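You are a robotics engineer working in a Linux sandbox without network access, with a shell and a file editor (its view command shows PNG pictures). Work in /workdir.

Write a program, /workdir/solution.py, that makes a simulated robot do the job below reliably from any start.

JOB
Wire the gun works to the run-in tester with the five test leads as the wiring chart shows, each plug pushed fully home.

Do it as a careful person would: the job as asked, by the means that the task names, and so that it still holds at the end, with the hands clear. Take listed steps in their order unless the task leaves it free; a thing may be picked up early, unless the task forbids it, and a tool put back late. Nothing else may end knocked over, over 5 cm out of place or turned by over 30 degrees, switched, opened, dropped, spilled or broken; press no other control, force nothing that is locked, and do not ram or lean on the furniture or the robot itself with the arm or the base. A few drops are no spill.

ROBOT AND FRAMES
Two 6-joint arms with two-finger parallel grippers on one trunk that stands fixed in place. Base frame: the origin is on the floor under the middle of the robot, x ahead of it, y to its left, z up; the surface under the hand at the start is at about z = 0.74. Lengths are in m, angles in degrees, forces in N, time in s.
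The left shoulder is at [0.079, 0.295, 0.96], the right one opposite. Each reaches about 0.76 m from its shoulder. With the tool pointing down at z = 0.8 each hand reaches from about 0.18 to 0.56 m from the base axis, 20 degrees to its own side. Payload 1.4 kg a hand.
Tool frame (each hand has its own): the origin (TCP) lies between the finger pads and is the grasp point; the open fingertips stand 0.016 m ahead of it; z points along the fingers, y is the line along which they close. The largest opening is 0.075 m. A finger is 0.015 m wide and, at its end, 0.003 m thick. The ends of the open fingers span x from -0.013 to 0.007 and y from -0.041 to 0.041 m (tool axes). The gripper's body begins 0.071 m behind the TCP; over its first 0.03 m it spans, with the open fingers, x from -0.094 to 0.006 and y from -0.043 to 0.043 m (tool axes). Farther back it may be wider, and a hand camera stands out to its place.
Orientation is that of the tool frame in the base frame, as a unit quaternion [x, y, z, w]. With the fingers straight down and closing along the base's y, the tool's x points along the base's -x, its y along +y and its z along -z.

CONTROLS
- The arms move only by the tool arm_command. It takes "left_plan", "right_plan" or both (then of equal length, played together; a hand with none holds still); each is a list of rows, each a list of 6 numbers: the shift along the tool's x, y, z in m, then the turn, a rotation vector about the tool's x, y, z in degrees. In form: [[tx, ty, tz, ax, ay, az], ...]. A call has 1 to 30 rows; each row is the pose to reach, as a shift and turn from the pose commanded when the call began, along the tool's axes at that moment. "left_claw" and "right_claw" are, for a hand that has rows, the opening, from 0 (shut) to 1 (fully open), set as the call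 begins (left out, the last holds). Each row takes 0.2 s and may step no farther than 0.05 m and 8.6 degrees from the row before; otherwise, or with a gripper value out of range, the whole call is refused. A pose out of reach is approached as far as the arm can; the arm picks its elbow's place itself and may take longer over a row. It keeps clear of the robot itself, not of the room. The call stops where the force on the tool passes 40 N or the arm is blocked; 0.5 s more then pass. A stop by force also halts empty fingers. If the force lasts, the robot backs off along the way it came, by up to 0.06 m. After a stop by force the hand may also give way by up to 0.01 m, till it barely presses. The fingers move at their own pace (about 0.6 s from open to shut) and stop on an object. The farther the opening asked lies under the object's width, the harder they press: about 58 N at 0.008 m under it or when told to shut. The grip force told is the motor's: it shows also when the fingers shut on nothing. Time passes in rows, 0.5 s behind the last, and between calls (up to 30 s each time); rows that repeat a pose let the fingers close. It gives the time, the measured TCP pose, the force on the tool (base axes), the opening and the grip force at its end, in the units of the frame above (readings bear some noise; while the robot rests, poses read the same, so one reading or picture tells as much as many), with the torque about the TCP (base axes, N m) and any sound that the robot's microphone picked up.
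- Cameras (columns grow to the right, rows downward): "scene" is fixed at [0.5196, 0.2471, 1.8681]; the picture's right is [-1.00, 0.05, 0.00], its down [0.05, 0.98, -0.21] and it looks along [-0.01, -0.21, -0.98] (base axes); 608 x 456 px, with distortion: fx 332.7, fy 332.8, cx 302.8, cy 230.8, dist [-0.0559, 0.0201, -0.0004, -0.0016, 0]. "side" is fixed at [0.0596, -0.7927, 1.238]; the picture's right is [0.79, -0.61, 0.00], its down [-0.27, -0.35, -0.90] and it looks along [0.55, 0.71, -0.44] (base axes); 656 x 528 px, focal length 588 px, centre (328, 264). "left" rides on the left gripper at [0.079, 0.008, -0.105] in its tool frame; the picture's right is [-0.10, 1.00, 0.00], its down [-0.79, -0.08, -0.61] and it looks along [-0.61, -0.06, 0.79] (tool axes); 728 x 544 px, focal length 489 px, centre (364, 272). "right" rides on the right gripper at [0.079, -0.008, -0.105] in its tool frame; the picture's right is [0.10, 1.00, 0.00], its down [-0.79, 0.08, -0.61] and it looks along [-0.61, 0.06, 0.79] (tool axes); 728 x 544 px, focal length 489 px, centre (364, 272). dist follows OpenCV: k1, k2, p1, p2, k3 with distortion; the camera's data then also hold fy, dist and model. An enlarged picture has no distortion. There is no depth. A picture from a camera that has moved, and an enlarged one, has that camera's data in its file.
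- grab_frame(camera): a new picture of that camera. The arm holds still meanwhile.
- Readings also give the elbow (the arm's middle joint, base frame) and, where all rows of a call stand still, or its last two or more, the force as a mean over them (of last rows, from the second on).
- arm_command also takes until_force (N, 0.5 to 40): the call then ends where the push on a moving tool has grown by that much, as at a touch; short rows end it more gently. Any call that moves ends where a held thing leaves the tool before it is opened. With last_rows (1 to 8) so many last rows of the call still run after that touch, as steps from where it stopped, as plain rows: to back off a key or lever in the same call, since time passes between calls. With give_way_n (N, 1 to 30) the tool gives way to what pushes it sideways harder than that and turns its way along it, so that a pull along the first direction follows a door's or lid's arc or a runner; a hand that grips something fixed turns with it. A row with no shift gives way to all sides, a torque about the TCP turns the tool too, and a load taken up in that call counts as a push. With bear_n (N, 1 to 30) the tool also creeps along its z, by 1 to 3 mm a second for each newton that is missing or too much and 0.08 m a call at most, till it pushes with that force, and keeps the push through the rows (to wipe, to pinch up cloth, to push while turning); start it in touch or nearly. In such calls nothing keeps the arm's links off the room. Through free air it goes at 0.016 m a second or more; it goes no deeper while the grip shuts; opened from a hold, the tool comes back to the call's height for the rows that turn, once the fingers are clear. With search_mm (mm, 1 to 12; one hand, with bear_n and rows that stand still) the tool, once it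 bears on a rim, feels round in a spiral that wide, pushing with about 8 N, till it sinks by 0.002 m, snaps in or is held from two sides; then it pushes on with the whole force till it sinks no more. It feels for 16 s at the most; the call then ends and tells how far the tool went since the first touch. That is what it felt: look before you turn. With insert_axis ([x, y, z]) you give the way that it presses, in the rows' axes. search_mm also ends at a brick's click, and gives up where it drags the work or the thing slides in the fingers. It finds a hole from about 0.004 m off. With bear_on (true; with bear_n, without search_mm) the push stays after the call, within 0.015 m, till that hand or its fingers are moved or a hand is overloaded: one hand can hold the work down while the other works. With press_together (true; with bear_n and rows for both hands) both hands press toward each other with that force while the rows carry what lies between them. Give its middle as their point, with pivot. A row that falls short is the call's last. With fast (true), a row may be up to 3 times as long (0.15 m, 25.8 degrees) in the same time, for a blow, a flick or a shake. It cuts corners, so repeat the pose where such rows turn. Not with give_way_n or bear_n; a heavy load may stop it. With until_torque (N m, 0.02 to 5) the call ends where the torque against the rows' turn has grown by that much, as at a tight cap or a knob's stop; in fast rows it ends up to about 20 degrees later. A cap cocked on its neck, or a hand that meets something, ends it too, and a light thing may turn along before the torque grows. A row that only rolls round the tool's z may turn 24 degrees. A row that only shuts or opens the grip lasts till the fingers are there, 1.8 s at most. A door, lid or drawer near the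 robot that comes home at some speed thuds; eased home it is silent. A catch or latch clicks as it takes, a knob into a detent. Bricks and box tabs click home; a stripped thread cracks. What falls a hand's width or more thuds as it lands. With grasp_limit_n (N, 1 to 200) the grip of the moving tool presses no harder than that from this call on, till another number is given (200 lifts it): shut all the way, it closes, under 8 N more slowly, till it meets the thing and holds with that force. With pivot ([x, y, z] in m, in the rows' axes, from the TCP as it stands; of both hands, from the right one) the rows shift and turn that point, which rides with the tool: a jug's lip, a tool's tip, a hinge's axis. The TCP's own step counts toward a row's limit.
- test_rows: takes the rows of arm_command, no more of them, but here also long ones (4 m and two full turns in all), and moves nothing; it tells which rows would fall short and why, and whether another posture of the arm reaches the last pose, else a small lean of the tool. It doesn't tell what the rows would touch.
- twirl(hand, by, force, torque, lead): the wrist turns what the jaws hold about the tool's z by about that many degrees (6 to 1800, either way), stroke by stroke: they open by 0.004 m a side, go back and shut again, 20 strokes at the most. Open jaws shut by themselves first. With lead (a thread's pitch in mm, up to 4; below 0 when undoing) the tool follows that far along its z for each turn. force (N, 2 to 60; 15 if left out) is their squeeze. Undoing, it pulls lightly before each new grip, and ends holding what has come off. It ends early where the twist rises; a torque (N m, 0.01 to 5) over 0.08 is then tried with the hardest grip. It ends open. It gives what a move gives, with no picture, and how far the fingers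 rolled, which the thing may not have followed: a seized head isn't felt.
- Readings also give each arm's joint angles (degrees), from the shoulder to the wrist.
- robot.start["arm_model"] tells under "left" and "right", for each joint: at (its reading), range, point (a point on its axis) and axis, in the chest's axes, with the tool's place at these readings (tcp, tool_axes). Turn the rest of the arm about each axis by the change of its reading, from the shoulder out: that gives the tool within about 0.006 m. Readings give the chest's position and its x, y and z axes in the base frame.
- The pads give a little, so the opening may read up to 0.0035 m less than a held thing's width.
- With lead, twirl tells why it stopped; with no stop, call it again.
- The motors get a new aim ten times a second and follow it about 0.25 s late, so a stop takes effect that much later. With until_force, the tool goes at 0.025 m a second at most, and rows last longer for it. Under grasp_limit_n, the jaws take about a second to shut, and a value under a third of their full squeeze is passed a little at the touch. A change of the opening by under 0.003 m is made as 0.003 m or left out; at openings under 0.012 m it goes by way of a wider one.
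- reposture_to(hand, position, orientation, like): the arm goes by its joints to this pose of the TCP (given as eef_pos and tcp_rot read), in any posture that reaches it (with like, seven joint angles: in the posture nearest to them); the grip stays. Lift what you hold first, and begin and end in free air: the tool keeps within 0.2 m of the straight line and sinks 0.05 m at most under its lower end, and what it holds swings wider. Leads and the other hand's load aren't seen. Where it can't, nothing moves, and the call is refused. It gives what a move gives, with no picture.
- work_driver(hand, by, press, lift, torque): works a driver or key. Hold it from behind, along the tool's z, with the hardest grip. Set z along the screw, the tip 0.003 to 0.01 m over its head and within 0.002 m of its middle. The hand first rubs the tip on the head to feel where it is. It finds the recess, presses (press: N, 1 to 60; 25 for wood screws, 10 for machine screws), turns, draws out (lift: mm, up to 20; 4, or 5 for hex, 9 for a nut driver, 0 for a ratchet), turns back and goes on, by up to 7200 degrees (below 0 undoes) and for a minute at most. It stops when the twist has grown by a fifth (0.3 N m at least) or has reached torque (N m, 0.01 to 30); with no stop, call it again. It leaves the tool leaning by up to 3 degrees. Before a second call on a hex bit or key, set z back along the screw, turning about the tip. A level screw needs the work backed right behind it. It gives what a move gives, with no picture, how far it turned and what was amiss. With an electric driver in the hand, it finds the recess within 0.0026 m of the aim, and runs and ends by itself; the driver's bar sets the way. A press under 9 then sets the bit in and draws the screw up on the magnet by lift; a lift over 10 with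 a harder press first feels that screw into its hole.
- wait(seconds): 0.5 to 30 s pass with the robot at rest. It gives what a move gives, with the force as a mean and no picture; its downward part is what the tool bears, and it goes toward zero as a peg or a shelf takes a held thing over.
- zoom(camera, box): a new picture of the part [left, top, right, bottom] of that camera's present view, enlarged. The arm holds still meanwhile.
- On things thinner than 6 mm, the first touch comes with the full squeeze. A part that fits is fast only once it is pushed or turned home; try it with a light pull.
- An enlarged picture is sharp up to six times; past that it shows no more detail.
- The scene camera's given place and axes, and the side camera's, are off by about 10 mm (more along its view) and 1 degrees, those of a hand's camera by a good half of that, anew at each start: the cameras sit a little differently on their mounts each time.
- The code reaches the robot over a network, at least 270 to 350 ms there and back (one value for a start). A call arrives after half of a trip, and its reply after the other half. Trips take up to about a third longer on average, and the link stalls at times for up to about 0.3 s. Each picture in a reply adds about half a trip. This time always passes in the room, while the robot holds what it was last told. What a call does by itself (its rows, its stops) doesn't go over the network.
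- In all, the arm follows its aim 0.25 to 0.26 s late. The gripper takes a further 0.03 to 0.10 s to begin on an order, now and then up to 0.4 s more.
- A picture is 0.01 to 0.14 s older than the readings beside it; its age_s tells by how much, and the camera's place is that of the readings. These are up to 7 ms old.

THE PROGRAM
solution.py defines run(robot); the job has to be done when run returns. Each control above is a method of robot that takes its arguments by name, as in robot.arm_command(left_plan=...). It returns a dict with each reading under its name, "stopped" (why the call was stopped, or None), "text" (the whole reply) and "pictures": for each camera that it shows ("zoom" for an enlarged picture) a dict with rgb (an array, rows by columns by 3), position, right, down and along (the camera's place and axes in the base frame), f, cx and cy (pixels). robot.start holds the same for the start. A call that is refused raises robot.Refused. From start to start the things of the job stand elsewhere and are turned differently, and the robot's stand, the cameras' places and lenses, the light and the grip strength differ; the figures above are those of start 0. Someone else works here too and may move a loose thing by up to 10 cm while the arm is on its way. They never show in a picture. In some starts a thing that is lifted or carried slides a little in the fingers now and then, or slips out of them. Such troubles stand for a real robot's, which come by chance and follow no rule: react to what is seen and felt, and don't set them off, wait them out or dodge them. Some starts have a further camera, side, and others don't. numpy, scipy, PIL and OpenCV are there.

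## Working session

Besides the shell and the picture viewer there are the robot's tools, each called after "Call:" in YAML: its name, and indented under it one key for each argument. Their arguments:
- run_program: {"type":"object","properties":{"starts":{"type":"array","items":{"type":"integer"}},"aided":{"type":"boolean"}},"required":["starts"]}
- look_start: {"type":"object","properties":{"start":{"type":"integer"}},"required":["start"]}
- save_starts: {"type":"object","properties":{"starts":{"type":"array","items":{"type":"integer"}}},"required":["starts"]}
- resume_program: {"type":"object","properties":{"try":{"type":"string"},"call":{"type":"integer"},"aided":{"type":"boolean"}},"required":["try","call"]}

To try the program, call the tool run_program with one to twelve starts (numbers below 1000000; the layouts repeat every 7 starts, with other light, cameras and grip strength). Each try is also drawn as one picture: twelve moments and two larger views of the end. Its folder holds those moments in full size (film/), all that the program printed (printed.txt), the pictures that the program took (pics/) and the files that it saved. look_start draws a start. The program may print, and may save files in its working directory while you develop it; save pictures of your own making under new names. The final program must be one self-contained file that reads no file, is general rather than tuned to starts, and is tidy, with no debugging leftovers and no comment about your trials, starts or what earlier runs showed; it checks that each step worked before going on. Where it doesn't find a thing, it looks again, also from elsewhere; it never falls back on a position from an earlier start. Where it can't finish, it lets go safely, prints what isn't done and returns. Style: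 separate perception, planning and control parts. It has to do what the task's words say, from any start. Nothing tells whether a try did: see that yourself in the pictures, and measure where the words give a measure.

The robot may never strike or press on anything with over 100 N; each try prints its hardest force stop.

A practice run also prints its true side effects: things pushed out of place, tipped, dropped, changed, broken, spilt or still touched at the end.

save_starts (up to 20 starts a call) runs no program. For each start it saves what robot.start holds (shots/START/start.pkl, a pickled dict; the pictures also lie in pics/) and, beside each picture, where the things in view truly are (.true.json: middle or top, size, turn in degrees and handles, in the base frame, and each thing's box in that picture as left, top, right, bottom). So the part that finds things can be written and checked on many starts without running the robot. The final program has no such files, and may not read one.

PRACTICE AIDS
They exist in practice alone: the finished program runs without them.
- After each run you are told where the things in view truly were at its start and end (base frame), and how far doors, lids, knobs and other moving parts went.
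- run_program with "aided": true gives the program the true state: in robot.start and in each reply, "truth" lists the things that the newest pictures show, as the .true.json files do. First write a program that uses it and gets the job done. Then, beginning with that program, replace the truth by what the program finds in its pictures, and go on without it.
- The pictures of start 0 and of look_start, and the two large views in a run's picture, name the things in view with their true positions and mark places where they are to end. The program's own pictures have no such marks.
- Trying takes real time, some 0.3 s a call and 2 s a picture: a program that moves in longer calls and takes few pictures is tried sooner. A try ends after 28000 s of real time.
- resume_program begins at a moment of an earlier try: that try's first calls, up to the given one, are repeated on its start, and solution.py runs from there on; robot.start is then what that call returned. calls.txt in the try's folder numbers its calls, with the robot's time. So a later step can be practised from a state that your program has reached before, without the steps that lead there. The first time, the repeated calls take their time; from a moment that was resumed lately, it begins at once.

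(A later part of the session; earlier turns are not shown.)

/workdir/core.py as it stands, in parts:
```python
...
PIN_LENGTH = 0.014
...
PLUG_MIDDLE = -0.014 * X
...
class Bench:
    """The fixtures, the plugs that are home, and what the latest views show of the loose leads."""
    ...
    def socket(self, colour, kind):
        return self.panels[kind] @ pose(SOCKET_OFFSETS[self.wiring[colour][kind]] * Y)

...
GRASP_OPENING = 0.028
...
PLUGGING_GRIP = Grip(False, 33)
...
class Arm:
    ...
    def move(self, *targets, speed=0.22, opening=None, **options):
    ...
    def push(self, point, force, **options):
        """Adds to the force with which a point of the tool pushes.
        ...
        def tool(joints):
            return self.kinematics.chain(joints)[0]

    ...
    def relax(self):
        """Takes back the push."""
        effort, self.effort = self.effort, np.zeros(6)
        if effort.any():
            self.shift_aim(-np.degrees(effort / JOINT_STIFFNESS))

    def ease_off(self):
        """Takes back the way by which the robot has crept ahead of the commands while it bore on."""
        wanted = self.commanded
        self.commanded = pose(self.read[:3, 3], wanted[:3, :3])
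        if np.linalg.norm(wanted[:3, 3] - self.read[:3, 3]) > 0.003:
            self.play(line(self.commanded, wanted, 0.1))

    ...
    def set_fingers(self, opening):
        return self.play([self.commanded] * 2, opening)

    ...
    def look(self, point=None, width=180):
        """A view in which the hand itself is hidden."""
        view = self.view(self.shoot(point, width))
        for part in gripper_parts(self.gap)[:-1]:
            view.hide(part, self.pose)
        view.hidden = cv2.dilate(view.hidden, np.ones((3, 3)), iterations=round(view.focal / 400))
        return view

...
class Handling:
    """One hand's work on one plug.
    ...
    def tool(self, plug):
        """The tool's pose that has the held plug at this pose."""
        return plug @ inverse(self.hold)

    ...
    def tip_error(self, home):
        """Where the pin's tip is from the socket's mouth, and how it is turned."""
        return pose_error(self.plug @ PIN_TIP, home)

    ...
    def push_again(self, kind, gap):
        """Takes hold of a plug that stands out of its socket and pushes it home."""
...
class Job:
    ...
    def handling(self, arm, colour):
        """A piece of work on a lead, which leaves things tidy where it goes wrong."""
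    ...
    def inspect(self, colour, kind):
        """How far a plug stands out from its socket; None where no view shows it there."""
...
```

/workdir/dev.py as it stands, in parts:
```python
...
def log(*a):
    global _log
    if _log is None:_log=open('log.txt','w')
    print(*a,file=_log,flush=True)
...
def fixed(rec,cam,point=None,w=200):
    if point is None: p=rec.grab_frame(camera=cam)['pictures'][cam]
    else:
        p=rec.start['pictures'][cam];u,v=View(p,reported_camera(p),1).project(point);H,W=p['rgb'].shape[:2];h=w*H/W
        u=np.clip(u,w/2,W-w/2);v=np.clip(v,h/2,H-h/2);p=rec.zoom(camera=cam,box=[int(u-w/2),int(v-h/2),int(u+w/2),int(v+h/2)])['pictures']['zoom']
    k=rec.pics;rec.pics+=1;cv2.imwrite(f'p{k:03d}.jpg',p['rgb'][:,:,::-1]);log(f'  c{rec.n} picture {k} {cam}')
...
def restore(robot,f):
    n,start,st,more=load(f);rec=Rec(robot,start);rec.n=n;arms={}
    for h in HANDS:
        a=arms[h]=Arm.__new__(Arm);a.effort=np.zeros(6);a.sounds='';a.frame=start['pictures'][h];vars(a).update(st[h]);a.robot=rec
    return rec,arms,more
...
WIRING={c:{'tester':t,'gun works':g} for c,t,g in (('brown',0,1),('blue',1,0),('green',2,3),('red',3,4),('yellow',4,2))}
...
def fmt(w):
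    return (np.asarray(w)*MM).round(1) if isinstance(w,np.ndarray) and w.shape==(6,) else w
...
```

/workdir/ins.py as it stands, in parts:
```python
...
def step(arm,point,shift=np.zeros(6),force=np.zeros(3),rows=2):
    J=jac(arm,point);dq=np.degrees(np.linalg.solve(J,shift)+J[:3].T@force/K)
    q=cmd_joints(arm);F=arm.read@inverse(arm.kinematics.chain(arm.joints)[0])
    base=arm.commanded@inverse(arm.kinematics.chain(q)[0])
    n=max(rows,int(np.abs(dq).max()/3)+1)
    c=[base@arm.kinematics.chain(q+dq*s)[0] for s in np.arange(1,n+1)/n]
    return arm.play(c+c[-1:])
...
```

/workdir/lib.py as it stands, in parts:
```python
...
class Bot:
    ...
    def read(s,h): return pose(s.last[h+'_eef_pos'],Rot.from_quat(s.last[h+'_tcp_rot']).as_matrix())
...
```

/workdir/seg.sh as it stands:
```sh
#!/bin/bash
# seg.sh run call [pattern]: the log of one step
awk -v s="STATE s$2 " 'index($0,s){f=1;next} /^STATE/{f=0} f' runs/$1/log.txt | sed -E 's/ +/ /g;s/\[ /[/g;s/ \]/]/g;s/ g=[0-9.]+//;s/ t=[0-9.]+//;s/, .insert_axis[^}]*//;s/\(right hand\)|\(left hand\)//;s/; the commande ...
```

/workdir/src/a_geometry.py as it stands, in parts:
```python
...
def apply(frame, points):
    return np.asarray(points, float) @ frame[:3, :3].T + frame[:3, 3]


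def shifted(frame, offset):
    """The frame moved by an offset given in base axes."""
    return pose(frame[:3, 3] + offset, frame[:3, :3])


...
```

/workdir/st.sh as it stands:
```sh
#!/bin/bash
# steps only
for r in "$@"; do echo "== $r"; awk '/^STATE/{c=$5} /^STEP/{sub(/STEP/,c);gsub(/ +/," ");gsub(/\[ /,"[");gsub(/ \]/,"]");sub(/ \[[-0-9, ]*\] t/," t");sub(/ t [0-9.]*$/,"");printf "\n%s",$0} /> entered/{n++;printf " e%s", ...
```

```bash
cd /workdir && W=230 ./seg.sh 020_start1 406 | tail -32; ./st.sh 020_start1 020_start3
```

```text
 c471 l n=29 [.447 0.131 .783] [0.3 17.7 3.5] e=[-131.9 10.2 -123.1 9.9 43.9 -9.3] F=[-2.5 0.4 -2.6] gap=0.013 {'bear_n': 21.0} || stopped in row 20 : the arm was blocked
 > pressed 21.0 [9.4 2. -8.7 3.3 14.9 -0.]
 c472 l n=36 [0.448 .130 .783] [-0. 16.1 3.9] e=[-171.8 9.1 -141.5 9.6 44.6 -10.5] F=[0.1 -0.9 1.1] gap=0.013 {'bear_n': 25.0} || stopped in row 5 : the force on the tool passed its limit at 40 N (the readings are from after the s
 > pressed 25.0 [9. 1.7 -9.2 3.8 16.5 -0.2]
 c473 l n=2 [.447 .131 .783] [-0.1 15.9 3.9] e=[-0.3 0.5 -0.4 0. 0.1 -0.1] F=[-0.1 -1.1 0.1] gap=.028 
 c474 l n=4 [.425 .134 .829] [0.1 16. 4.2] e=[2.5 2.8 -4. 0.2 0. 0.1] F=[-4.8 1.9 -0.1] gap=.028 
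 c475 l n=8 [.430 .142 .859] [-22.6 15. 0.4] e=[0.1 -2.6 0.6 0.3 -0.1 0.5] F=[1.1 -0.7 -0.8] gap=.074 
 c476 picture 152
 > panel 266 [0.6 -0.2 0.2 0. -0. 0.1]
 c477 picture 153
 > gap 0 0.93 0.9 [-3.1 -0.1 -0.1 2.4 1.2 0.3]
 c478 l n=10 [.259 .417 .941] [-0.1 -9.4 -0.1] e=[-0.2 -2.1 1.7 -0.2 -0.6 0.] F=[3.1 0.1 -0.9] gap=.074 
 c479 picture 154
 c480 l n=5 [.369 .476 .971] [-0.1 0.7 0.4] e=[-0.9 -3.2 1.9 0.3 -0.7 -0.] F=[-2.1 -1.1 -0.6] gap=0.0 
 c481 picture 155
 c482 l n=5 [.445 .401 .966] [0.1 8.4 0.1] e=[-4.8 0.3 6.4 0. -0.4 -0.1] F=[-2.1 0.1 0.] gap=0.075 
 c483 picture 156
 c484 l n=8 [.377 .159 .969] [-0.1 0.8 0.] e=[-2.9 -1.3 -0.6 -0.1 -0.8 -0.3] F=[-2. 0.8 -1.7] gap=0.0 
 c485 picture 157
 c486 l n=5 [.279 .099 .939] [0.1 -10. 0.4] e=[-0.7 -0.8 -0.4 0.3 0. -0.] F=[2. -1.2 1.] gap=.074 
 c487 picture 158
 c488 l n=11 [.265 .456 .950] [0.1 -0. -0.1] e=[-4.6 -3.7 0.9 -0.2 -0.1 0.2] F=[-1.3 -0.9 -1.2] gap=.074 
 c489 r n=4 [.261 -.420 .945] [-0.2 -9.6 -0.3] e=[2.1 0.2 5.6 -0.3 -0.4 -0.1] F=[-0.4 -0.3 0.7] gap=0.075 
 c490 picture 159
 c491 r n=5 [.369 -.479 .973] [-0.5 0.1 -0.8] e=[-0.8 0.5 3.4 -0.8 -0.1 -0.6] F=[-2.9 1.6 -1.4] gap=0.0 
 c492 picture 160
 c493 r n=5 [.449 -.404 .963] [-0.1 7.5 -0.4] e=[-0.9 -3.3 3.6 -0.4 0.5 -0.] F=[-2.2 -0.2 -0.3] gap=0.075 
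 c494 picture 161
 c495 r n=8 [.383 -.161 .971] [-0. 0.1 -0.2] e=[2.9 -1.1 1.5 -0.2 -0.1 0.1] F=[-1.8 -0.9 -1.1] gap=0.0 
 c496 picture 162
 c497 r n=5 [.281 -0.102 .939] [-0.2 -10.7 -1.1] e=[0.7 -1.5 -0.5 -1.1 0.7 -0.2] F=[2.1 1.5 -1.] gap=.074 
 c498 picture 163
== 020_start1

77 drag blue L [.41 .18] -177 r22 -> [.41 0.]
102 drag blue L [.26 .16] -180 r3 -> [.35 .02]
116 IN blue L [.35 .02] -121 tester e6.6 P13! g0.4
167 drag blue L [.41 .00] -96 f12 -> [.39 -0.1]
190 IN blue L [.38 -.09] -106 gun e10.3 P13! g0.5
240 drag brown R [.42 -.31] -169 r22 -> [.41 -.14]
266 drag brown L [.40 -.13] 105 r33 -> [.29 -.04]
282 IN brown R [.28 -.03] 101 gun e7.1 P13! g0.3
322 drag brown R [.27 -.44] -136 r3 -> [.31 -.08]
337 IN brown R [.30 -.07] 106 tester e10.6 P13! g1.5
390 drag green L [.40 .40] -165 r3 -> [.27 .16]
406 IN green L [.26 .15] -101 tester e7.6 P13 P17 P21 P25 g-2.7 g-3.2 P13 P17 P21 P25 g-3.1 P13 P17 P21 P25 g-3.1
498 IN green L [.20 -.03] -90 gun < green plug gone.>
525 drag green R [.21 -0.3] 80 r3 -> [.41 -0.2] < green plug gone.>
558 pull green L [.33 .21] 173 r3 -> [.26 .26]
579 IN green L [.35 .23] -10 gun e10.8 P13! g0.6
630 drag red R [.40 -.42] 144 r3 -> [.55 -.34]
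655 drag red R [.38 -.46] 142 r3 -> [.49 -.32]
669 IN red R [.48 -.31] 80 gun e2.9 P13! g0.5
708 IN red R [.55 -.33] 16 tester e6.2 P13 P17 P21 P25 < R arm is at the end of its reach.>
763 pull red R [.40 .04] -175 r22 -> [.26 -.14] < red lead gone.>
797 pull red R [.38 .03] 60 f3 -> [.28 -.26] < R stopped.>
839 pull red L [.39 .02] 51 r3 -> [0.3 -.02] < red lead gone.>
882 pull red R [.37 -.01] 65 f3 -> [.26 -.22] < R stopped.>
924 pull red R [.38 .00] 72 f3 -> [.26 -.26] < R stopped.>
966 pull red R [.31 -.10] 171 r3 -> [.26 -0.2] < R stopped.>
1008 pull red R [.30 -.08] 140 r3 -> [.26 -.22] < R stopped.>
1049 pull red R [.30 -.06] 112 r3 -> [.26 -.22] < red lead gone.> <LATER the red lead would not go into the tester.>
1075 drag yellow L [.36 .46] -164 r3 -> [.53 .32]
1091 IN yellow L [.52 .31] -94 tester e9.2 P13! g0.3
1142 IN yellow L [.35 .52] 86 gun e9. P13! g0.6 g0.1 g-0.1 g-0.1 g-0.5 g-0.2 g-0.5 g-0.2 g-3.9 P13 P17 P21 P25 g-2.8 P13 P17 P21 P25 g-3. g0.2
1267 pull red R [.38 .00] 77 f12 -> [.26 -.28] < R stopped.> <LATER no plug of the red lead can be taken.> g0. g-0.1 g-0.2 g-0.1 g-0.2 g-0.3 g-0.2 g-3.2 P13 P17 P21 P25 g-3. P13 P17 P21 P25 g-2.9 g0.2
1367 pull red R [.38 .00] 80 f12 -> [.26 -.28] < R stopped.> <LATER no plug of the red lead can be taken.> g0. g-0.1 g0. g0. g-0.1 g-0.4 g-0.2 g-3.1 P13 P17 P21 P25 g-3.1 P13 P17 P21 P25 g-3.1 g0.3
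1466 pull red R [.38 .00] 80 f12 -> [.26 -.28] < R stopped.> <LATER no plug of the red lead can be taken.> g0. g-0.1 g-0. g-0. g-0.1 g-0.3 g-0.2 g-3.1 P13 P17 P21 P25 g-2.4 P13 P17 P21 P25 g-3. g0.3
END [('green', 'tester'), ('red', 'tester')]
== 020_start3

77 drag brown R [.39 -.30] -178 r22 -> [.39 -.06]
92 IN brown R [.39 -.06] 91 gun e5.2 P13! g-6.9 g-0.
133 drag brown R [.22 -.40] -158 r3 -> [.33 -.08]
149 IN brown R [.33 -.07] 102 tester e9.4 P13! g1.
198 drag blue L [.39 .32] 165 r12 -> [.39 .02]
213 IN blue L [.39 .02] -92 tester e1.7 e5.5 P13! g0.4
265 drag blue L [.40 .37] 172 r3 -> [.35 0.]
280 IN blue L [.35 .00] -74 gun e9.8 P13! g0.9
340 drag green L [.50 .36] -178 r3 -> [.37 .06]
366 drag green L [.37 .06] -100 r3 -> [.39 -.02]
380 IN green L [.39 -.00] -86 tester e6.7 P13! g0.5
422 drag green L [.47 .46] 146 r3 -> [.39 0.]
439 IN green R [.41 .01] -38 gun e5.5 P13! g-0.1
488 drag red R [.48 -.46] -153 r3 -> [.31 -0.2]
504 IN red R [.30 -.20] 106 gun e9.7 P13! g0.6
556 IN red R [.51 -.57] -84 tester e10.3 P13! g-1.7
606 drag yellow L [.44 .49] 153 r3 -> [.29 .18]
631 IN yellow L [.46 .55] 105 tester e4.9 P13! g0.3
681 pull yellow L [.23 .15] -163 r-8 -> [.32 .24] < yellow lead gone.>
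707 pull yellow L [.24 .15] -162 r3 -> [.34 .22]
730 drag yellow L [.28 .20] -166 r3 -> [.45 .42]
745 IN yellow L [.43 .41] 76 gun e9.2 P13! g0.8 g-0.2 g-0.1 g-0.1 g-1.6 g-0.1 g-0.5 g0. g0.2 g0. g0.1
END []
```

```bash
cd /workdir && W=250 ./seg.sh 020_start1 406 | sed -n 18,62p
```

```text
 > tip [-14.2 1. 5. -0.2 0.1 0.2]
 c420 picture 141
 > panel 171 [0.4 -0.1 -0.2 0. 0.3 -0.1]
 c421 picture 142
 > zoom 0.37 [-0.3 -0.4 0.7 0.1 -0.2 0.1]
 c422 l n=3 [.424 .130 .785] [1.1 31.7 0.] e=[-1.1 -3.4 2.3 -0.2 -0.2 0.] F=[-2. 1. 0.5] gap=0.013 
 > tip [-10.5 -0.5 3.2 0. 0. -0.]
 c423 l n=3 [.431 0.132 .784] [1.1 31.8 0.] e=[-1. -2.3 2.8 -0.1 -0.3 0.] F=[-0.8 -0.2 3.6] gap=0.013 
 > tip [-3. 1.3 1.7 0. -0. -0.]
 c424 l n=4 [.414 .131 .787] [1. 31.3 0.] e=[0.2 -2.2 -0.7 -0.1 0.1 -0.4] F=[1. -0.4 -0.5] gap=0.013 
 > tip [-20.2 1. 4.6 0. 0.4 -0.2]
 c425 l n=3 [.418 .131 .789] [1.4 31.8 -0.] e=[-0.2 -0.9 0.9 -0.1 0.1 -0.] F=[-4.9 1.5 0.9] gap=0.013 
 > tip [-15.8 1.2 7.3 -0. -0.1 0.3]
 c426 l n=3 [.422 .130 .787] [1.4 31.9 -0.] e=[-3.5 -1.6 2.1 -0.1 -0.1 0.3] F=[-1.5 -0.4 0.3] gap=0.013 
 > tip [-12.1 -0.4 5. -0. -0.2 0.3]
 c427 l n=3 [.434 .129 0.785] [1. 32.2 -0.] e=[-0.2 -2.5 3.6 -0.1 -0.5 0.2] F=[-1.7 0.7 0.3] gap=0.013 
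 > tip [0.1 -1.3 2.9 -0. -0.4 -0.2]
 c428 l n=4 [.415 .131 .787] [1. 31.1 0.] e=[2. -2. 0.5 -0.1 0.2 -0.2] F=[1.9 0.3 -0.5] gap=0.013 
 > tip [-19.4 1. 5. 0. 0.6 -0.2]
 c429 l n=3 [.417 .131 .788] [1.3 31.8 -0.2] e=[-0.1 -1.8 0.9 -0.3 0.1 -0.1] F=[0.8 -0.6 0.1] gap=0.013 
 > tip [-17. 0.6 6.2 -0.2 -0.1 0.1]
 c430 l n=3 [.424 .129 .788] [1.2 31.9 -0.1] e=[-0.5 -2.4 3.3 -0.4 -0.1 0.] F=[-1. 0.5 0.2] gap=0.013 
 > tip [-9.7 -1.2 6. -0.1 -0.2 0.]
 c431 l n=3 [.429 .130 .782] [1.2 31.7 0.4] e=[-2.5 -2. 2.2 0. -0. 0.2] F=[-1.5 0.4 0.1] gap=0.013 
 > tip [-5.3 0. 0.2 0.4 0.1 0.1]
 c432 l n=4 [.416 .132 .787] [1.1 31.6 0.] e=[0.6 -1.2 -0.5 -0. 0.2 -0.1] F=[1.4 -1.4 -1.4] gap=0.013 
 > tip [-18.4 1.7 5.2 -0. 0.2 -0.1]
 c433 l n=3 [.418 .130 .789] [1. 31.8 -0.1] e=[-0.8 -1.8 0.6 -0.1 0.1 -0.2] F=[-1.2 0.4 -0.5] gap=0.013 
 > tip [-16.3 -0.3 6.9 -0.1 -0.1 -0.1]
 c434 l n=3 [.424 .128 .787] [1.1 32. -0.2] e=[-1.5 -2.6 2.1 -0.3 -0.2 -0.1] F=[-0.9 1.4 0.5] gap=0.013 
 > tip [-10.3 -2. 5.2 -0.2 -0.3 -0.1]
 c435 l n=3 [.432 .131 .784] [1.2 31.9 0.] e=[-0.9 -1.9 2.9 -0.2 -0.4 -0.] F=[-1.1 1.3 0.5] gap=0.013 
 > tip [-2.4 0.9 2. 0. -0.1 0.1]
 c436 l n=3 [.436 .130 .783] [1.3 31.6 0.1] e=[-1.6 -1.9 3.6 -0.1 -0.3 0.1] F=[-0.7 0. 0.2] gap=0.013 
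 > tip [2.2 0.2 0.7 0.1 0.1 0.1]
 c437 l n=5 [.441 .130 .782] [1.4 32. -0.1] e=[-42.6 5.4 -29.3 2.6 9.7 -2.2] F=[-6.3 1. -2.4] gap=0.013 
 c438 picture 143
 > panel 171 [-0.1 1. -0.1 0. 0.2 -0.]
 > entered [7.6 -0.6 0.2 -0.1 -0.3 0.2]
 c439 l n=11 [.446 .131 .783] [1.2 29. 0.7] e=[-72.7 9.1 -62.8 5.8 21.4 -4.9] F=[-20.4 3.4 2.2] gap=0.013 {'bear_n': 13.0}
 > pressed 13.0 [11.3 1.1 -1.1 0.7 2.8 0.1]
 c440 l n=9 [.446 0.132 .783] [1.1 27.9 1.1] e=[-93.5 9.9 -88.9 7.9 28.5 -6.8] F=[-26.7 2.6 5.6] gap=0.013 {'bear_n': 17.0}
 > pressed 17.0 [11.3 1.6 -1.9 1. 3.9 -0.]
 c441 l n=9 [.447 0.131 0.784] [1.1 26.8 1.3] e=[-119.5 8. -119.8 10. 37.1 -9.4] F=[-1.2 0.6 -1.2] gap=0.013 {'bear_n': 21.0} || stopped in row 9 : the arm was blocked
 > pressed 21.0 [11.5 0.7 -1.9 1.2 5. -0.]
```

```bash
cd /workdir && for s in 0 1 2 3 4 5 6; do ls shots/$s/pics | tr '\n' ' '; echo; done; ls runs/020_start1 | grep -v '^p[0-9]' | head -60 | tr '\n' ' '; ./st.sh 020_start0 020_start4 | cut -c1-200
```

```text
000_left.json 000_left.png 000_left.true.json 000_right.json 000_right.png 000_right.true.json 000_scene.json 000_scene.png 000_scene.true.json 000_side.json 000_side.png 000_side.true.json 
000_left.json 000_left.png 000_left.true.json 000_right.json 000_right.png 000_right.true.json 000_scene.json 000_scene.png 000_scene.true.json 000_side.json 000_side.png 000_side.true.json 
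000_left.json 000_left.png 000_left.true.json 000_right.json 000_right.png 000_right.true.json 000_scene.json 000_scene.png 000_scene.true.json 000_side.json 000_side.png 000_side.true.json 
000_left.json 000_left.png 000_left.true.json 000_right.json 000_right.png 000_right.true.json 000_scene.json 000_scene.png 000_scene.true.json 000_side.json 000_side.png 000_side.true.json 
000_left.json 000_left.png 000_left.true.json 000_right.json 000_right.png 000_right.true.json 000_scene.json 000_scene.png 000_scene.true.json 000_side.json 000_side.png 000_side.true.json 
000_left.json 000_left.png 000_left.true.json 000_right.json 000_right.png 000_right.true.json 000_scene.json 000_scene.png 000_scene.true.json 000_side.json 000_side.png 000_side.true.json 
000_left.json 000_left.png 000_left.true.json 000_right.json 000_right.png 000_right.true.json 000_scene.json 000_scene.png 000_scene.true.json 000_side.json 000_side.png 000_side.true.json 
calls.txt film film.png log.txt map0077drag.png map0102drag.png map0116plug.png map0167drag.png map0190plug.png map0240drag.png map0266drag.png map0282plug.png map0322drag.png map0337plug.png map0390drag.png map0406plug.png map0498plug.png map0525drag.png map0558pull.png map0579plug.png map0630drag.png map0655drag.png map0669plug.png map0708plug.png map0763pull.png map0797pull.png map0839pull.png map0882pull.png map0924pull.png map0966pull.png map1008pull.png map1049pull.png map1075drag.png map1091plug.png map1142plug.png map1267pull.png map1367pull.png map1466pull.png pics printed.txt s1008.state s102.state s1049.state s1075.state s1091.state s1142.state s116.state s1267.state s1367.state s1466.state s167.state s190.state s240.state s266.state s282.state s322.state s337.state s390.state s406.state s498.state == 020_start0

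77 drag blue L [.36 .26] -166 r12 -> [.39 .06]
93 IN blue L [.39 .07] -96 tester e6.7 P13 P17 P21 P25 g-0.3
131 drag blue L [.29 .32] -160 r3 -> [.39 0.1]
145 IN blue L [.38 .10] -98 gun < L stopped.>
167 IN blue L [.37 .10] -103 gun e11.2 P13! g0.4
217 drag brown R [.36 -.29] -180 r12 -> [.39 -.12]
232 IN brown R [.38 -.12] 104 gun e3. P13! g1.1
275 drag brown R [.22 -.38] -160 r3 -> [.33 -.08]
292 IN brown R [.32 -.08] 105 tester e9. P13! g1.2
338 drag green L [.43 .30] -178 r3 -> [.35 .06] < green plug is not properly between the fingers.>
359 drag green L [.43 .30] -180 r3 -> [.35 .06] < green plug has moved out of reach.>
384 pull green L [.47 .30] 174 r3 -> [.56 0.4]
406 drag green L [.55 .43] 92 r3 -> [.51 .56] < L stopped.>
428 drag green L [.54 .42] 98 r3 -> [.51 .56] < L stopped.>
451 IN green L [.51 .53] 105 tester e5.8 P13 P17! g1.2
507 IN green L [.20 -.18] -93 gun < green plug gone.>
542 IN green L [.20 -.17] -90 gun < green plug gone.>
586 pull green L [.43 .28] 132 r33 -> [.36 .24]
618 pull green L [.34 .24] 158 r3 -> [.26 -.06]
642 drag green L [.24 .09] 95 r3 -> [.37 .28]
656 IN green L [.37 .27] 49 gun e9.9 P13! g0.8
704 drag red R [.37 -.38] 173 r3 -> [.35 -.14]
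718 IN red R [.34 -.14] 119 gun e7. P13! g0.6
761 drag red R [.36 -.43] -170 r3 -> [.33 -.12]
776 IN red R [.33 -.12] 91 tester e10.4 P13! g-0.1
829 drag yellow L [.45 .46] -177 r3 -> [.31 0.2]
845 IN yellow L [.30 .19] -97 tester e8.7 P13! g0.5
883 IN yellow L [.40 .24] 25 gun e8.6 P13 P17 P21 < L arm is at the end of its reach.> <Beginning anew, as the L arm is at the end of its reach.>
949 pull yellow L [.34 -.08] 153 r12 -> [.26 .18] < yellow lead gone.>
983 pull yellow L [.30 -.05] 128 r3 -> [.26 .24] < L stopped.>
1025 pull yellow L [.33 -.06] 141 r3 -> [.26 0.2] < L stopped.>
1066 pull yellow L [.24 -.02] 177 r3 -> [.36 .24] < L stopped.>
1108 pull yellow L [.24 -.00] 76 r3 -> [.38 .18] < yellow lead gone.>
1142 pull yellow L [.27 -.04] -171 r3 -> [.32 0.1]
1183 pull yellow R [.26 .04] -137 r3 -> [0.4 -.06] < yellow lead gone.>
1225 pull yellow L [.28 .05] 45 r3 -> [.38 -.06]
1269 pull yellow L [.28 .02] 140 r3 -> [.38 .12] < yellow lead gone.> <LATER the yellow lead would not go into the gun.> g0.1 g0.1 g0.1 g0. g-0.1 g-1.5 g-0.1 g0.1 g0.
1332 pull yellow L [.34 -.07] 161 r3 -> [.36 .02] < L stopped.>
1374 pull yellow L [.32 -.08] 163 r3 -> [.34 .02] <Beginning anew, as the L stopped.>
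1419 pull yellow L [.34 -.03] 73 r3 -> [.38 .06] < L stopped.>
1462 pull yellow R [.27 .02] -142 r3 -> [.42 -.04] < yellow lead gone.> <LATER no plug of the yellow lead can be taken.> g0.2 g0.1 g-0. g0.1 g-0. g-1.6 g-0. g0.2 g0.
END [('yellow', 'gun')]
== 020_start4

77 drag blue L [.36 .27] 152 r3 -> [.41 .04]
103 drag blue L [.40 .04] -113 r12 -> [.37 -0.1]
126 drag blue L [.25 .34] 105 r3 -> [.41 0.3]
140 IN blue L [.40 .29] 30 tester e5.2 P13! g0.6
177 drag blue L [.37 -.10] -126 r3 -> [.31 .12]
192 IN blue R [.29 .12] 93 gun e3.4 P13! g0.3
247 drag brown R [.39 -.29] -168 r22 -> [.35 -.02]
263 IN brown R [.35 -.01] 118 gun e6.8 P13! g0.5
302 drag brown R [.22 -.38] -132 r3 -> [.33 -.02]
317 IN brown R [.33 -.01] 100 tester e8.8 P13! g0.7
366 drag green L [.39 .39] 158 r3 -> [.39 .54]
380 IN green L [.38 .53] 114 tester e2.9 P13! g0.9
426 IN green L [.37 .51] 102 gun e6.4 P13 P17 P21 P25 < gun unseen.>
481 drag red R [.41 -.45] -168 r3 -> [.39 -0.2]
509 drag red R [.36 -.19] 134 f3 -> [.33 -0.1]
524 IN red R [.33 -.09] 91 gun e6.6 P13! g0.1
562 IN red R [.40 -.56] -104 tester e8.2 P13 P17 P21 P25 < R arm is at the end of its reach.>
619 pull red L [.38 .04] 50 r3 -> [.26 .04] < L stopped.>
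668 pull red R [.37 .07] 66 f3 -> [.26 -.44] < R stopped.>
710 pull red R [.37 .01] 91 f3 -> [.26 -.34] < R stopped.> <LATER no plug of the red lead can be taken.>
752 drag yellow L [.47 .52] 143 r3 -> [.51 0.3]
777 drag yellow L [.50 .56] 142 f3 -> [.43 .28] < L stopped.>
802 drag yellow L [.49 .56] 142 f3 -> [.43 .28]
828 drag yellow L [.41 .27] 163 r22 -> [.47 .46]
843 IN yellow L [.46 .45] 99 tester e7.4 P13 P17 P21 P25 g-2.9 g-3. P13 P17 P21 P25 g-2.9 P13 P17 P21 P25 g-2.7
927 pull yellow L [.36 .26] 170 r12 -> [.26 .32]
949 IN yellow L [.35 .26] -18 gun e9.8 P13! g1.5 g-0. g-0.1 g0.1 g0.? g0.? g0.? g-0.2 g-0.4 g-0.4 g0.3 g-3. P13 P17 P21 P25 g-2.6 P13 P17 P21 P25 g-2.5
1061 drag green L [.27 -.11] -88 f12 -> [.33 -.14]
1084 IN green R [.32 -.13] -63 gun e6.4 P13 P17 P21 P25 g-3. g-4.1 P13 P17! g-0.7 <LATER no plug of the red lead can be taken.> g0. g-0.1 g0.2 g0.3 g-0.1 g-0.5 g-0.3 g0.3 g-2.9 P13 P17 P21 P25 g-2.4 P
END [('red', 'tester')]
```

```bash
cd /workdir && cat > solution.py <<'E'
from dev import *
def run(robot):
    try:
        rec,arms,m=restore(robot,'/workdir/runs/020_start1/s498.state');b=Bench(m['panels'],WIRING);b.seated=m['seated'];b.top=m['top']
        rec.limit=5000;job=Job(arms,b);job.active=arms.get(m.get('active'))
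        L,R=arms['left'],arms['right'];sock=b.socket('green','tester')
        def press(s,home,pushing=0.0):
            arm,axis=s.arm,home[:3,0]
            fixed(rec,'side',sock[:3,3],110)
            for force in (13.0,17.0):
                free=arm.push(apply(s.hold,PIN_LENGTH*X),(force-pushing)*axis,pace=1.0,rest=3,bear_n=force,insert_axis=(arm.commanded[:3,:3].T@axis).tolist())
                pushing=force;log('pressed',force,arm.sounds,fmt(s.tip_error(home)))
                fixed(rec,'side',sock[:3,3],110);arm.look(apply(sock,PLUG_MIDDLE),300)
                if 'snap' in arm.sounds: break
            s.hold=None;arm.relax();arm.ease_off();arm.set_fingers(GRASP_OPENING);arm.ease_off();arm.move(shifted(arm.pose,0.05*Z-0.025*axis));arm.commanded=arm.read
        Handling.press_home=press
        for back in (0,0.004):
            PLUGGING_GRIP.tool[0,3]-=back
            gap=job.inspect('green','tester');log('GAP',gap)
            with job.handling(L,'green') as h: h.push_again('tester',gap)
        log('GAP',job.inspect('green','tester'))
    except BaseException: log(traceback.format_exc())
E
```

```text
(no output)
```

Call:
resume_program:
  try: "020_start1"
  call: 498

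```text
start 1: the program crashed; ended at 924 s after 0 calls; force stops 3, the hardest at 40 N; side effects: none; picture: runs/021_start1/film.png
truly, at the start (base frame, m): brown test lead middle [0.588, -0.315, 0.743]; brown plug middle [0.441, -0.362, 0.747], turned 45.0 degrees; brown plug middle [0.433, -0.315, 0.747], turned 49.0 degrees; blue test lead middle [0.534, 0.293, 0.743]; blue plug middle [0.43, 0.186, 0.747], turned -42.0 degrees; blue plug middle [0.429, 0.234, 0.747], turned -5.0 degrees; green test lead middle [0.581, 0.413, 0.743]; green plug middle [0.438, 0.356, 0.747], turned 50.0 degrees; green plug middle [0.427, 0.403, 0.747], turned 54.0 degrees; red test lead middle [0.526, -0.542, 0.743]; red plug middle [0.389, -0.473, 0.747], turned 33.0 degrees; red plug middle [0.417, -0.434, 0.747], turned -72.0 degrees; yellow test lead middle [0.522, 0.527, 0.743]; yellow plug middle [0.381, 0.464, 0.747], turned 15.0 degrees; yellow plug middle [0.368, 0.51, 0.747], turned -47.0 degrees
truly, at the end (base frame, m): brown test lead middle [0.339, 0.051, 0.753]; brown plug middle [0.467, 0.212, 0.776], turned 91.0 degrees; brown plug middle [0.467, -0.111, 0.776], turned 47.0 degrees; blue test lead middle [0.363, 0.032, 0.753]; blue plug middle [0.467, -0.067, 0.776], turned -85.0 degrees; blue plug middle [0.467, 0.169, 0.776], turned -11.0 degrees; green test lead middle [0.293, 0.157, 0.749]; green plug middle [0.421, 0.205, 0.747], turned -131.0 degrees; green plug middle [0.463, 0.125, 0.777], turned 120.0 degrees; red test lead middle [0.526, -0.542, 0.743]; red plug middle [0.389, -0.473, 0.747], turned 33.0 degrees; red plug middle [0.417, -0.434, 0.747], turned -79.0 degrees; yellow test lead middle [0.522, 0.527,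 0.743]; yellow plug middle [0.381, 0.464, 0.747], turned 109.0 degrees; yellow plug middle [0.368, 0.51, 0.747], turned -47.0 degrees
Traceback (most recent call last):
  File "solution.py", line 1, in <module>
    from dev import *
ModuleNotFoundError: No module named 'dev'
```

```bash
cd /workdir && sed -i '1i import sys;sys.path.insert(0,"/workdir")' solution.py && head -3 solution.py
```

```text
import sys;sys.path.insert(0,"/workdir")
from dev import *
def run(robot):
```

Call:
resume_program:
  try: "020_start1"
  call: 498

```text
start 1: the program ran to its end; ended at 991 s after 43 calls; force stops 0; side effects: none; picture: runs/022_start1/film.png
truly, at the start (base frame, m): brown test lead middle [0.588, -0.315, 0.743]; brown plug middle [0.441, -0.362, 0.747], turned 45.0 degrees; brown plug middle [0.433, -0.315, 0.747], turned 49.0 degrees; blue test lead middle [0.534, 0.293, 0.743]; blue plug middle [0.43, 0.186, 0.747], turned -42.0 degrees; blue plug middle [0.429, 0.234, 0.747], turned -5.0 degrees; green test lead middle [0.581, 0.413, 0.743]; green plug middle [0.438, 0.356, 0.747], turned 50.0 degrees; green plug middle [0.427, 0.403, 0.747], turned 54.0 degrees; red test lead middle [0.526, -0.542, 0.743]; red plug middle [0.389, -0.473, 0.747], turned 33.0 degrees; red plug middle [0.417, -0.434, 0.747], turned -72.0 degrees; yellow test lead middle [0.522, 0.527, 0.743]; yellow plug middle [0.381, 0.464, 0.747], turned 15.0 degrees; yellow plug middle [0.368, 0.51, 0.747], turned -47.0 degrees
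truly, at the end (base frame, m): brown test lead middle [0.339, 0.051, 0.753]; brown plug middle [0.467, 0.212, 0.776], turned 91.0 degrees; brown plug middle [0.467, -0.111, 0.776], turned 47.0 degrees; blue test lead middle [0.363, 0.032, 0.753]; blue plug middle [0.467, -0.067, 0.776], turned -85.0 degrees; blue plug middle [0.467, 0.169, 0.776], turned -11.0 degrees; green test lead middle [0.293, 0.157, 0.749]; green plug middle [0.421, 0.205, 0.747], turned -131.0 degrees; green plug middle [0.463, 0.125, 0.776], turned 126.0 degrees; red test lead middle [0.526, -0.542, 0.743]; red plug middle [0.389, -0.473, 0.747], turned 33.0 degrees; red plug middle [0.417, -0.434, 0.747], turned -79.0 degrees; yellow test lead middle [0.522, 0.527, 0.743]; yellow plug middle [0.381, 0.464, 0.747], turned 109.0 degrees; yellow plug middle [0.368, 0.51, 0.747], turned -47.0 degrees; wiring chart middle [0.773, 0.045, 0.907], turned -73.0 degrees
```

```bash
cd /workdir && sed -E 's/ +/ /g;s/\[ /[/g;s/ \]/]/g;s/ t=[0-9.]+//;s/, .insert_axis[^}]*//' runs/022_start1/log.txt | grep -E 'pressed|GAP|grasp|picture|bear_n|Error|PRINT' | cut -c1-200; cat sheet.py
```

```text
 c501 picture 0
 c502 picture 1
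GAP 0.0030740985941563603
 c504 picture 2
 > grasp [-0.5 -0. -0.1 45. -0.2 0.]
 c510 picture 3 side
 c511 l n=19 [0.4459 0.1315 0.783] [0.7 29. 1.3] e=[-77.9 8.6 -61.8 6.5 22.5 -4.9] F=[-20.8 0.3 6.] gap=0.013 g=57.5 {'bear_n': 13.0}
pressed 13.0 [11. 2.2 -2.5 1.3 3.9 0.]
 c512 picture 4 side
 c513 picture 5
 c514 l n=9 [0.4464 0.1313 0.7838] [0.9 28.4 1.4] e=[-104.8 8.2 -90.3 8.4 30.4 -7.1] F=[-0.2 0.3 -1.8] gap=0.013 g=57.2 {'bear_n': 17.0} || stopped in row 9 (left hand): the arm was blocked; the comma
pressed 17.0 [11.3 2.1 -2.1 1.4 4.5 0.2]
 c515 picture 6 side
 c516 picture 7
 c520 picture 8
 c521 picture 9
GAP 0.002424390606867166
 c523 picture 10
 > grasp [-1.8 0.2 -1. 45. 0.1 -0.3]
 c527 picture 11 side
 c528 l n=19 [0.4436 0.1314 0.7838] [0.8 29.4 1.4] e=[-78.9 9.5 -64. 7. 22.7 -4.7] F=[-27.4 4.2 3.7] gap=0.013 g=56.8 {'bear_n': 13.0}
pressed 13.0 [11.1 1.7 -2.7 1.4 3.8 0.]
 c529 picture 12 side
 c530 picture 13
 c531 l n=9 [0.4438 0.132 0.7838] [0.5 28.7 1.3] e=[-99.4 10.1 -90.6 8.6 29.2 -6.9] F=[-30.5 3.2 7.3] gap=0.013 g=57.2 {'bear_n': 17.0}
pressed 17.0 [11.1 2. -3.2 1.2 4.4 -0.2]
 c532 picture 14 side
 c533 picture 15
 c540 picture 16
 c541 picture 17
GAP 0.0030877659835006344
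import sys,cv2,numpy as np
# usage: sheet.py cols width files...
cols=int(sys.argv[1]);w=int(sys.argv[2]);h=int(w*544/728)
ims=[]
for f in sys.argv[3:]:
    im=cv2.imread(f);s=min(w/im.shape[1],h/im.shape[0]);im=cv2.resize(im,None,fx=s,fy=s,interpolation=cv2.INTER_AREA)
    c=np.zeros((h,w,3),np.uint8);c[:im.shape[0],:im.shape[1]]=im[:h,:w]
    cv2.putText(c,f.split('/')[-1][:-4],(3,14),0,.5,(0,255,255),1);ims.append(c)
while len(ims)%cols:ims.append(ims[0]*0)
cv2.imwrite('/workdir/tmp/a.png',np.vstack([np.hstack(ims[i:i+cols]) for i in range(0,len(ims),cols)]))
```

```bash
cd /workdir && python3 sheet.py 3 520 runs/022_start1/p0{01,11,14,13,15,17}.jpg
```

```text
(no output)
```

View /workdir/tmp/a.png

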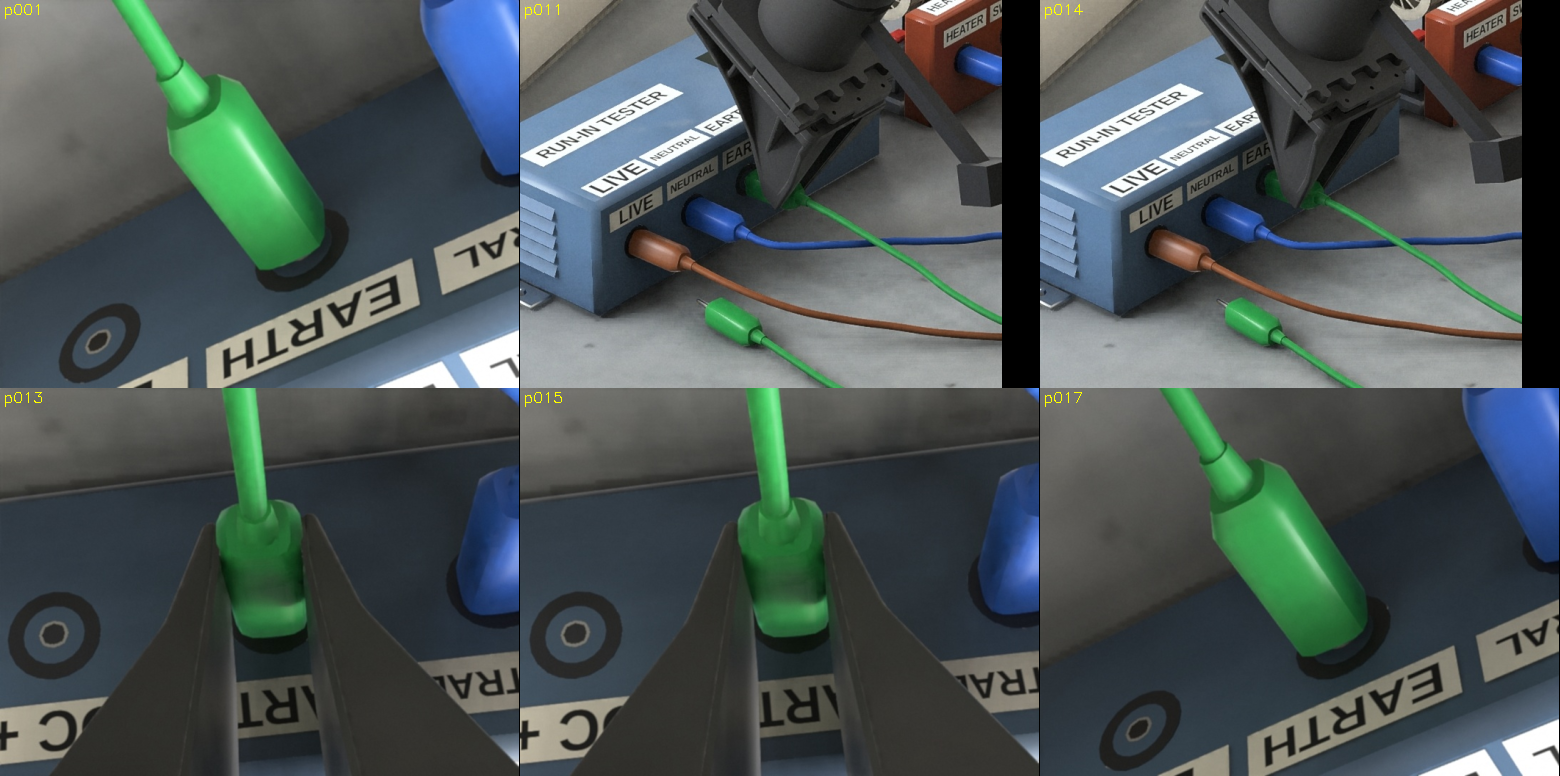

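```bash
cd /workdir && cat > tmp/pp.py <<'E'
import re,sys,glob
for f in sorted(sum([glob.glob(f'runs/{r}_start*/log.txt') for r in sys.argv[1:]],[])):
    L=open(f).read().split('\n');step=''
    for i,l in enumerate(L):
        if l.startswith('STEP'): step=' '.join(l.split()[2:4])+' '+('gun' if 'gun' in l else 'tes')
        if '> entered' in l:
            nums=lambda s:[float(x) for x in re.findall(r'-?\d+\.?\d*',s)]
            if 'bear_n' not in L[i+1]: continue
            p=L[i+1];q=L[i+2];pre=L[i-3]
            g=lambda k,s:nums(re.search(k+r'=\[([^]]*)\]',s).group(1))
            ang=lambda s:nums(re.findall(r'\[([^]]*)\]',s)[1])
            try:print(f[5:8],f[14],step.ljust(17),'!' if 'snap' in q else '-',nums(l)[:3],nums(l)[4:],ang(p),nums(q.split('[')[-1]),g('F',p),re.search(r'gap=([\d.]+)',p).group(1))
            except Exception as e:print('?',e)
E
python3 tmp/pp.py 020 | sed 's/,//g' | sort -k6,6 -s | awk '$6=="-"||NR%2==0'
```

```text
020 0 red right gun     ! [7.0 0.3 -0.2] [0.3 -0.1] [0.1 27.7 -0.8] [9.2 -2.2 -5.2 -0.8 3.6 -0.0] [-21.8 0.5 4.2] 0.0129
020 1 blue left tes     ! [6.6 0.3 0.1] [0.3 -0.1] [0.8 28.9 0.4] [15.0 0.4 -1.6 0.4 2.2 -0.2] [-19.3 1.3 2.1] 0.013
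020 1 red right gun     ! [2.9 0.5 0.5] [0.5 0.0] [0.3 30.4 0.0] [12.8 -0.2 -3.5 -0.0 2.2 0.0] [-18.7 0.2 -1.3] 0.013
020 2 blue left tes     ! [6.4 -0.5 0.1] [0.5 0.3] [-0.4 38.1 1.4] [11.3 3.5 -5.4 1.4 2.1 0.4] [-18.4 2.0 1.9] 0.0131
020 3 blue left tes     ! [5.5 -0.5 0.2] [-0.0 0.1] [-0.0 34.5 1.2] [10.5 3.4 -4.6 1.2 2.8 0.1] [-16.4 1.1 2.1] 0.0132
020 3 red right gun     ! [9.7 0.3 -0.1] [-0.1 -0.1] [-0.2 28.0 -0.7] [9.1 -2.0 -5.1 -0.7 3.6 -0.1] [-19.8 -0.6 3.1] 0.013
020 4 blue left tes     ! [5.2 0.2 0.1] [0.1 0.0] [-0.1 30.1 0.2] [11.1 2.2 -4.2 0.3 2.6 0.2] [-19.6 2.1 3.3] 0.013
020 5 red right gun     ! [4.3 0.7 -0.1] [0.3 -0.1] [2.0 29.9 -0.4] [13.4 -0.2 -3.2 -0.5 2.4 -0.0] [-18.5 -0.9 1.1] 0.0128
020 5 blue left tes     ! [6.2 -0.2 0.1] [0.2 0.2] [1.9 29.2 0.5] [12.6 4.4 -2.3 0.4 2.5 0.2] [-16.0 0.7 0.6] 0.0132
020 6 blue left gun     ! [9.6 -0.3 0.5] [-0.4 0.9] [0.0 29.7 2.0] [16.3 4.7 -2.9 2.0 1.5 0.4] [-17.6 3.0 1.1] 0.0129
020 0 blue left tes     - [6.7 0.1 -0.5] [0.2 0.4] [1.0 28.8 0.9] [10.0 2.7 -3.6 0.9 3.0 0.3] [-16.7 1.6 2.8] 0.0131
020 1 red right tes     - [6.2 0.4 -0.8] [-0.2 -0.2] [1.1 30.2 -2.2] [12.1 -2.9 -3.2 -2.3 2.6 0.4] [-23.7 -11.3 0.9] 0.013
020 2 red right tes     - [7.4 -0.2 -0.7] [-0.5 -0.3] [-0.9 30.9 -1.2] [10.6 -6.0 -2.6 -1.2 2.0 0.3] [-20.6 -10.2 1.7] 0.013
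020 4 red right tes     - [8.2 -0.7 -0.3] [-0.3 -0.2] [1.0 29.3 -1.7] [11.1 -5.2 -3.2 -1.8 2.6 0.6] [-16.4 -3.5 1.7] 0.013
020 1 green left gun    ! [10.8 -0.2 0.0] [-0.4 0.8] [1.3 30.8 -19.0] [17.4 1.9 -1.2 1.0 0.8 0.1] [-16.7 3.9 1.4] 0.013
020 4 blue right gun    ! [3.4 -0.1 0.3] [0.7 -0.2] [-0.4 30.2 -1.6] [12.5 -4.5 -3.1 -1.6 2.7 -0.1] [-17.9 -1.8 1.7] 0.013
020 5 green left tes    ! [3.7 0.1 0.4] [0.5 0.3] [2.4 32.8 1.7] [13.1 5.3 -1.6 1.6 2.3 0.1] [-16.3 1.6 2.9] 0.0132
020 0 green left tes    - [5.8 -0.0 0.3] [0.1 0.2] [-0.3 30.9 1.3] [10.5 3.5 -3.2 1.3 2.3 0.0] [-15.1 1.0 -0.5] 0.0131
020 1 green left tes    - [7.6 -0.6 0.2] [-0.3 0.2] [1.2 29.0 0.7] [11.3 1.1 -1.1 0.7 2.8 0.1] [-20.4 3.4 2.2] 0.013
020 2 green left tes    - [4.9 -0.4 -0.2] [0.7 0.3] [-1.2 27.5 1.3] [7.2 4.8 -4.9 1.4 3.8 0.0] [-18.2 1.4 1.4] 0.0131
020 4 green left gun    - [6.4 -0.2 -0.2] [-0.4 0.2] [-0.2 29.1 -18.2] [12.7 4.3 -3.8 1.9 2.3 -0.4] [-17.9 5.6 2.3] 0.013
020 5 green left gun    - [5.1 0.5 -0.4] [-0.3 0.3] [2.5 31.2 -18.3] [12.8 6.8 -3.1 1.6 1.8 -0.3] [-15.4 3.5 0.9] 0.0132
020 6 green left tes    - [7.0 -0.2 0.3] [0.3 0.3] [-0.6 28.8 1.9] [10.2 3.2 -3.8 2.0 2.9 0.0] [-18.0 2.0 1.0] 0.0129
020 0 brown right gun   ! [3.0 -0.1 0.4] [0.5 -0.2] [0.4 30.2 -0.5] [15.3 0.0 -0.9 -0.5 1.7 -0.1] [2.0 1.6 -3.7] 0.0129
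020 0 yellow left tes   ! [8.7 -0.4 0.8] [-0.5 0.4] [0.4 29.6 1.3] [13.6 4.3 -2.6 1.3 2.4 -0.2] [-17.9 2.5 1.8] 0.0129
020 1 brown right tes   ! [10.6 0.3 0.5] [-0.8 -0.7] [-0.6 29.8 23.3] [16.8 -2.6 -3.4 -1.7 1.8 -0.1] [-18.2 -5.9 2.0] 0.013
020 1 yellow left gun   ! [9.0 -0.0 -0.7] [-0.4 0.3] [1.0 27.8 -8.5] [16.1 2.5 -1.2 1.5 1.6 0.1] [-16.2 2.4 1.2] 0.013
020 2 brown right tes   ! [8.5 0.9 1.3] [-0.9 -0.9] [-1.8 31.0 23.5] [16.8 -4.9 -2.1 -1.5 1.0 -0.2] [-17.7 -5.5 1.4] 0.013
020 2 yellow left gun   ! [10.0 -0.3 -0.2] [-0.6 0.2] [-0.5 30.3 -7.8] [15.3 5.0 -4.2 2.2 1.5 0.1] [-16.9 3.1 1.4] 0.0131
020 3 brown right tes   ! [9.4 0.7 -1.0] [-0.5 -0.7] [-1.2 30.2 23.0] [16.3 -5.3 -4.9 -2.0 1.5 -0.4] [-16.0 -3.6 1.4] 0.0132
020 3 yellow left tes   ! [4.9 -0.2 0.3] [0.1 -0.2] [-0.6 29.7 1.0] [11.9 5.1 -3.6 1.1 2.1 0.1] [-16.3 1.8 1.7] 0.013
020 4 brown right gun   ! [6.8 -0.0 -0.4] [0.2 -0.3] [-0.1 28.4 -1.8] [12.9 -3.8 -4.0 -1.8 3.1 0.1] [-18.2 -1.1 1.5] 0.013
020 4 yellow left gun   ! [9.8 0.1 -1.3] [-0.8 0.4] [0.3 31.4 -8.4] [15.7 4.4 -3.2 1.6 1.4 0.2] [-16.4 3.3 1.0] 0.013
020 5 brown right tes   ! [7.5 0.0 -0.8] [-0.5 -0.7] [1.3 30.9 23.8] [17.0 -2.4 -3.4 -1.2 0.9 -0.1] [-15.6 -2.2 -0.3] 0.0132
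020 6 yellow left tes   ! [9.6 0.4 -0.1] [-0.4 0.2] [-0.3 30.6 1.5] [14.2 4.4 -3.5 1.5 1.4 0.2] [-16.2 2.3 0.6] 0.0129
020 6 brown right gun   ! [5.2 -0.4 0.4] [0.9 -0.5] [-1.2 28.9 -2.0] [8.5 -7.8 -5.0 -1.9 3.5 -0.1] [-18.8 -2.8 -1.0] 0.0129
020 0 yellow left gun   - [8.6 -0.2 0.1] [-0.7 0.3] [-0.1 30.6 -8.3] [11.4 0.3 -0.2 1.7 1.9 -0.8] [1.3 -2.3 1.3] 0.0129
020 4 yellow left tes   - [7.4 -0.4 -0.0] [-0.2 0.0] [-1.1 29.5 1.6] [9.3 3.6 -3.2 1.7 2.7 -0.4] [-18.1 2.8 1.4] 0.013
020 4 green right gun   - [6.4 -0.3 0.1] [0.5 0.1] [0.6 29.3 -0.8] [8.3 -3.0 -3.9 -0.8 3.1 0.1] [-16.0 -0.8 1.6] 0.013
020 5 yellow left tes   - [5.8 0.2 0.3] [-0.2 0.4] [2.2 30.6 1.7] [10.4 6.4 -2.0 1.6 2.2 0.4] [-15.6 1.0 1.8] 0.0132
```

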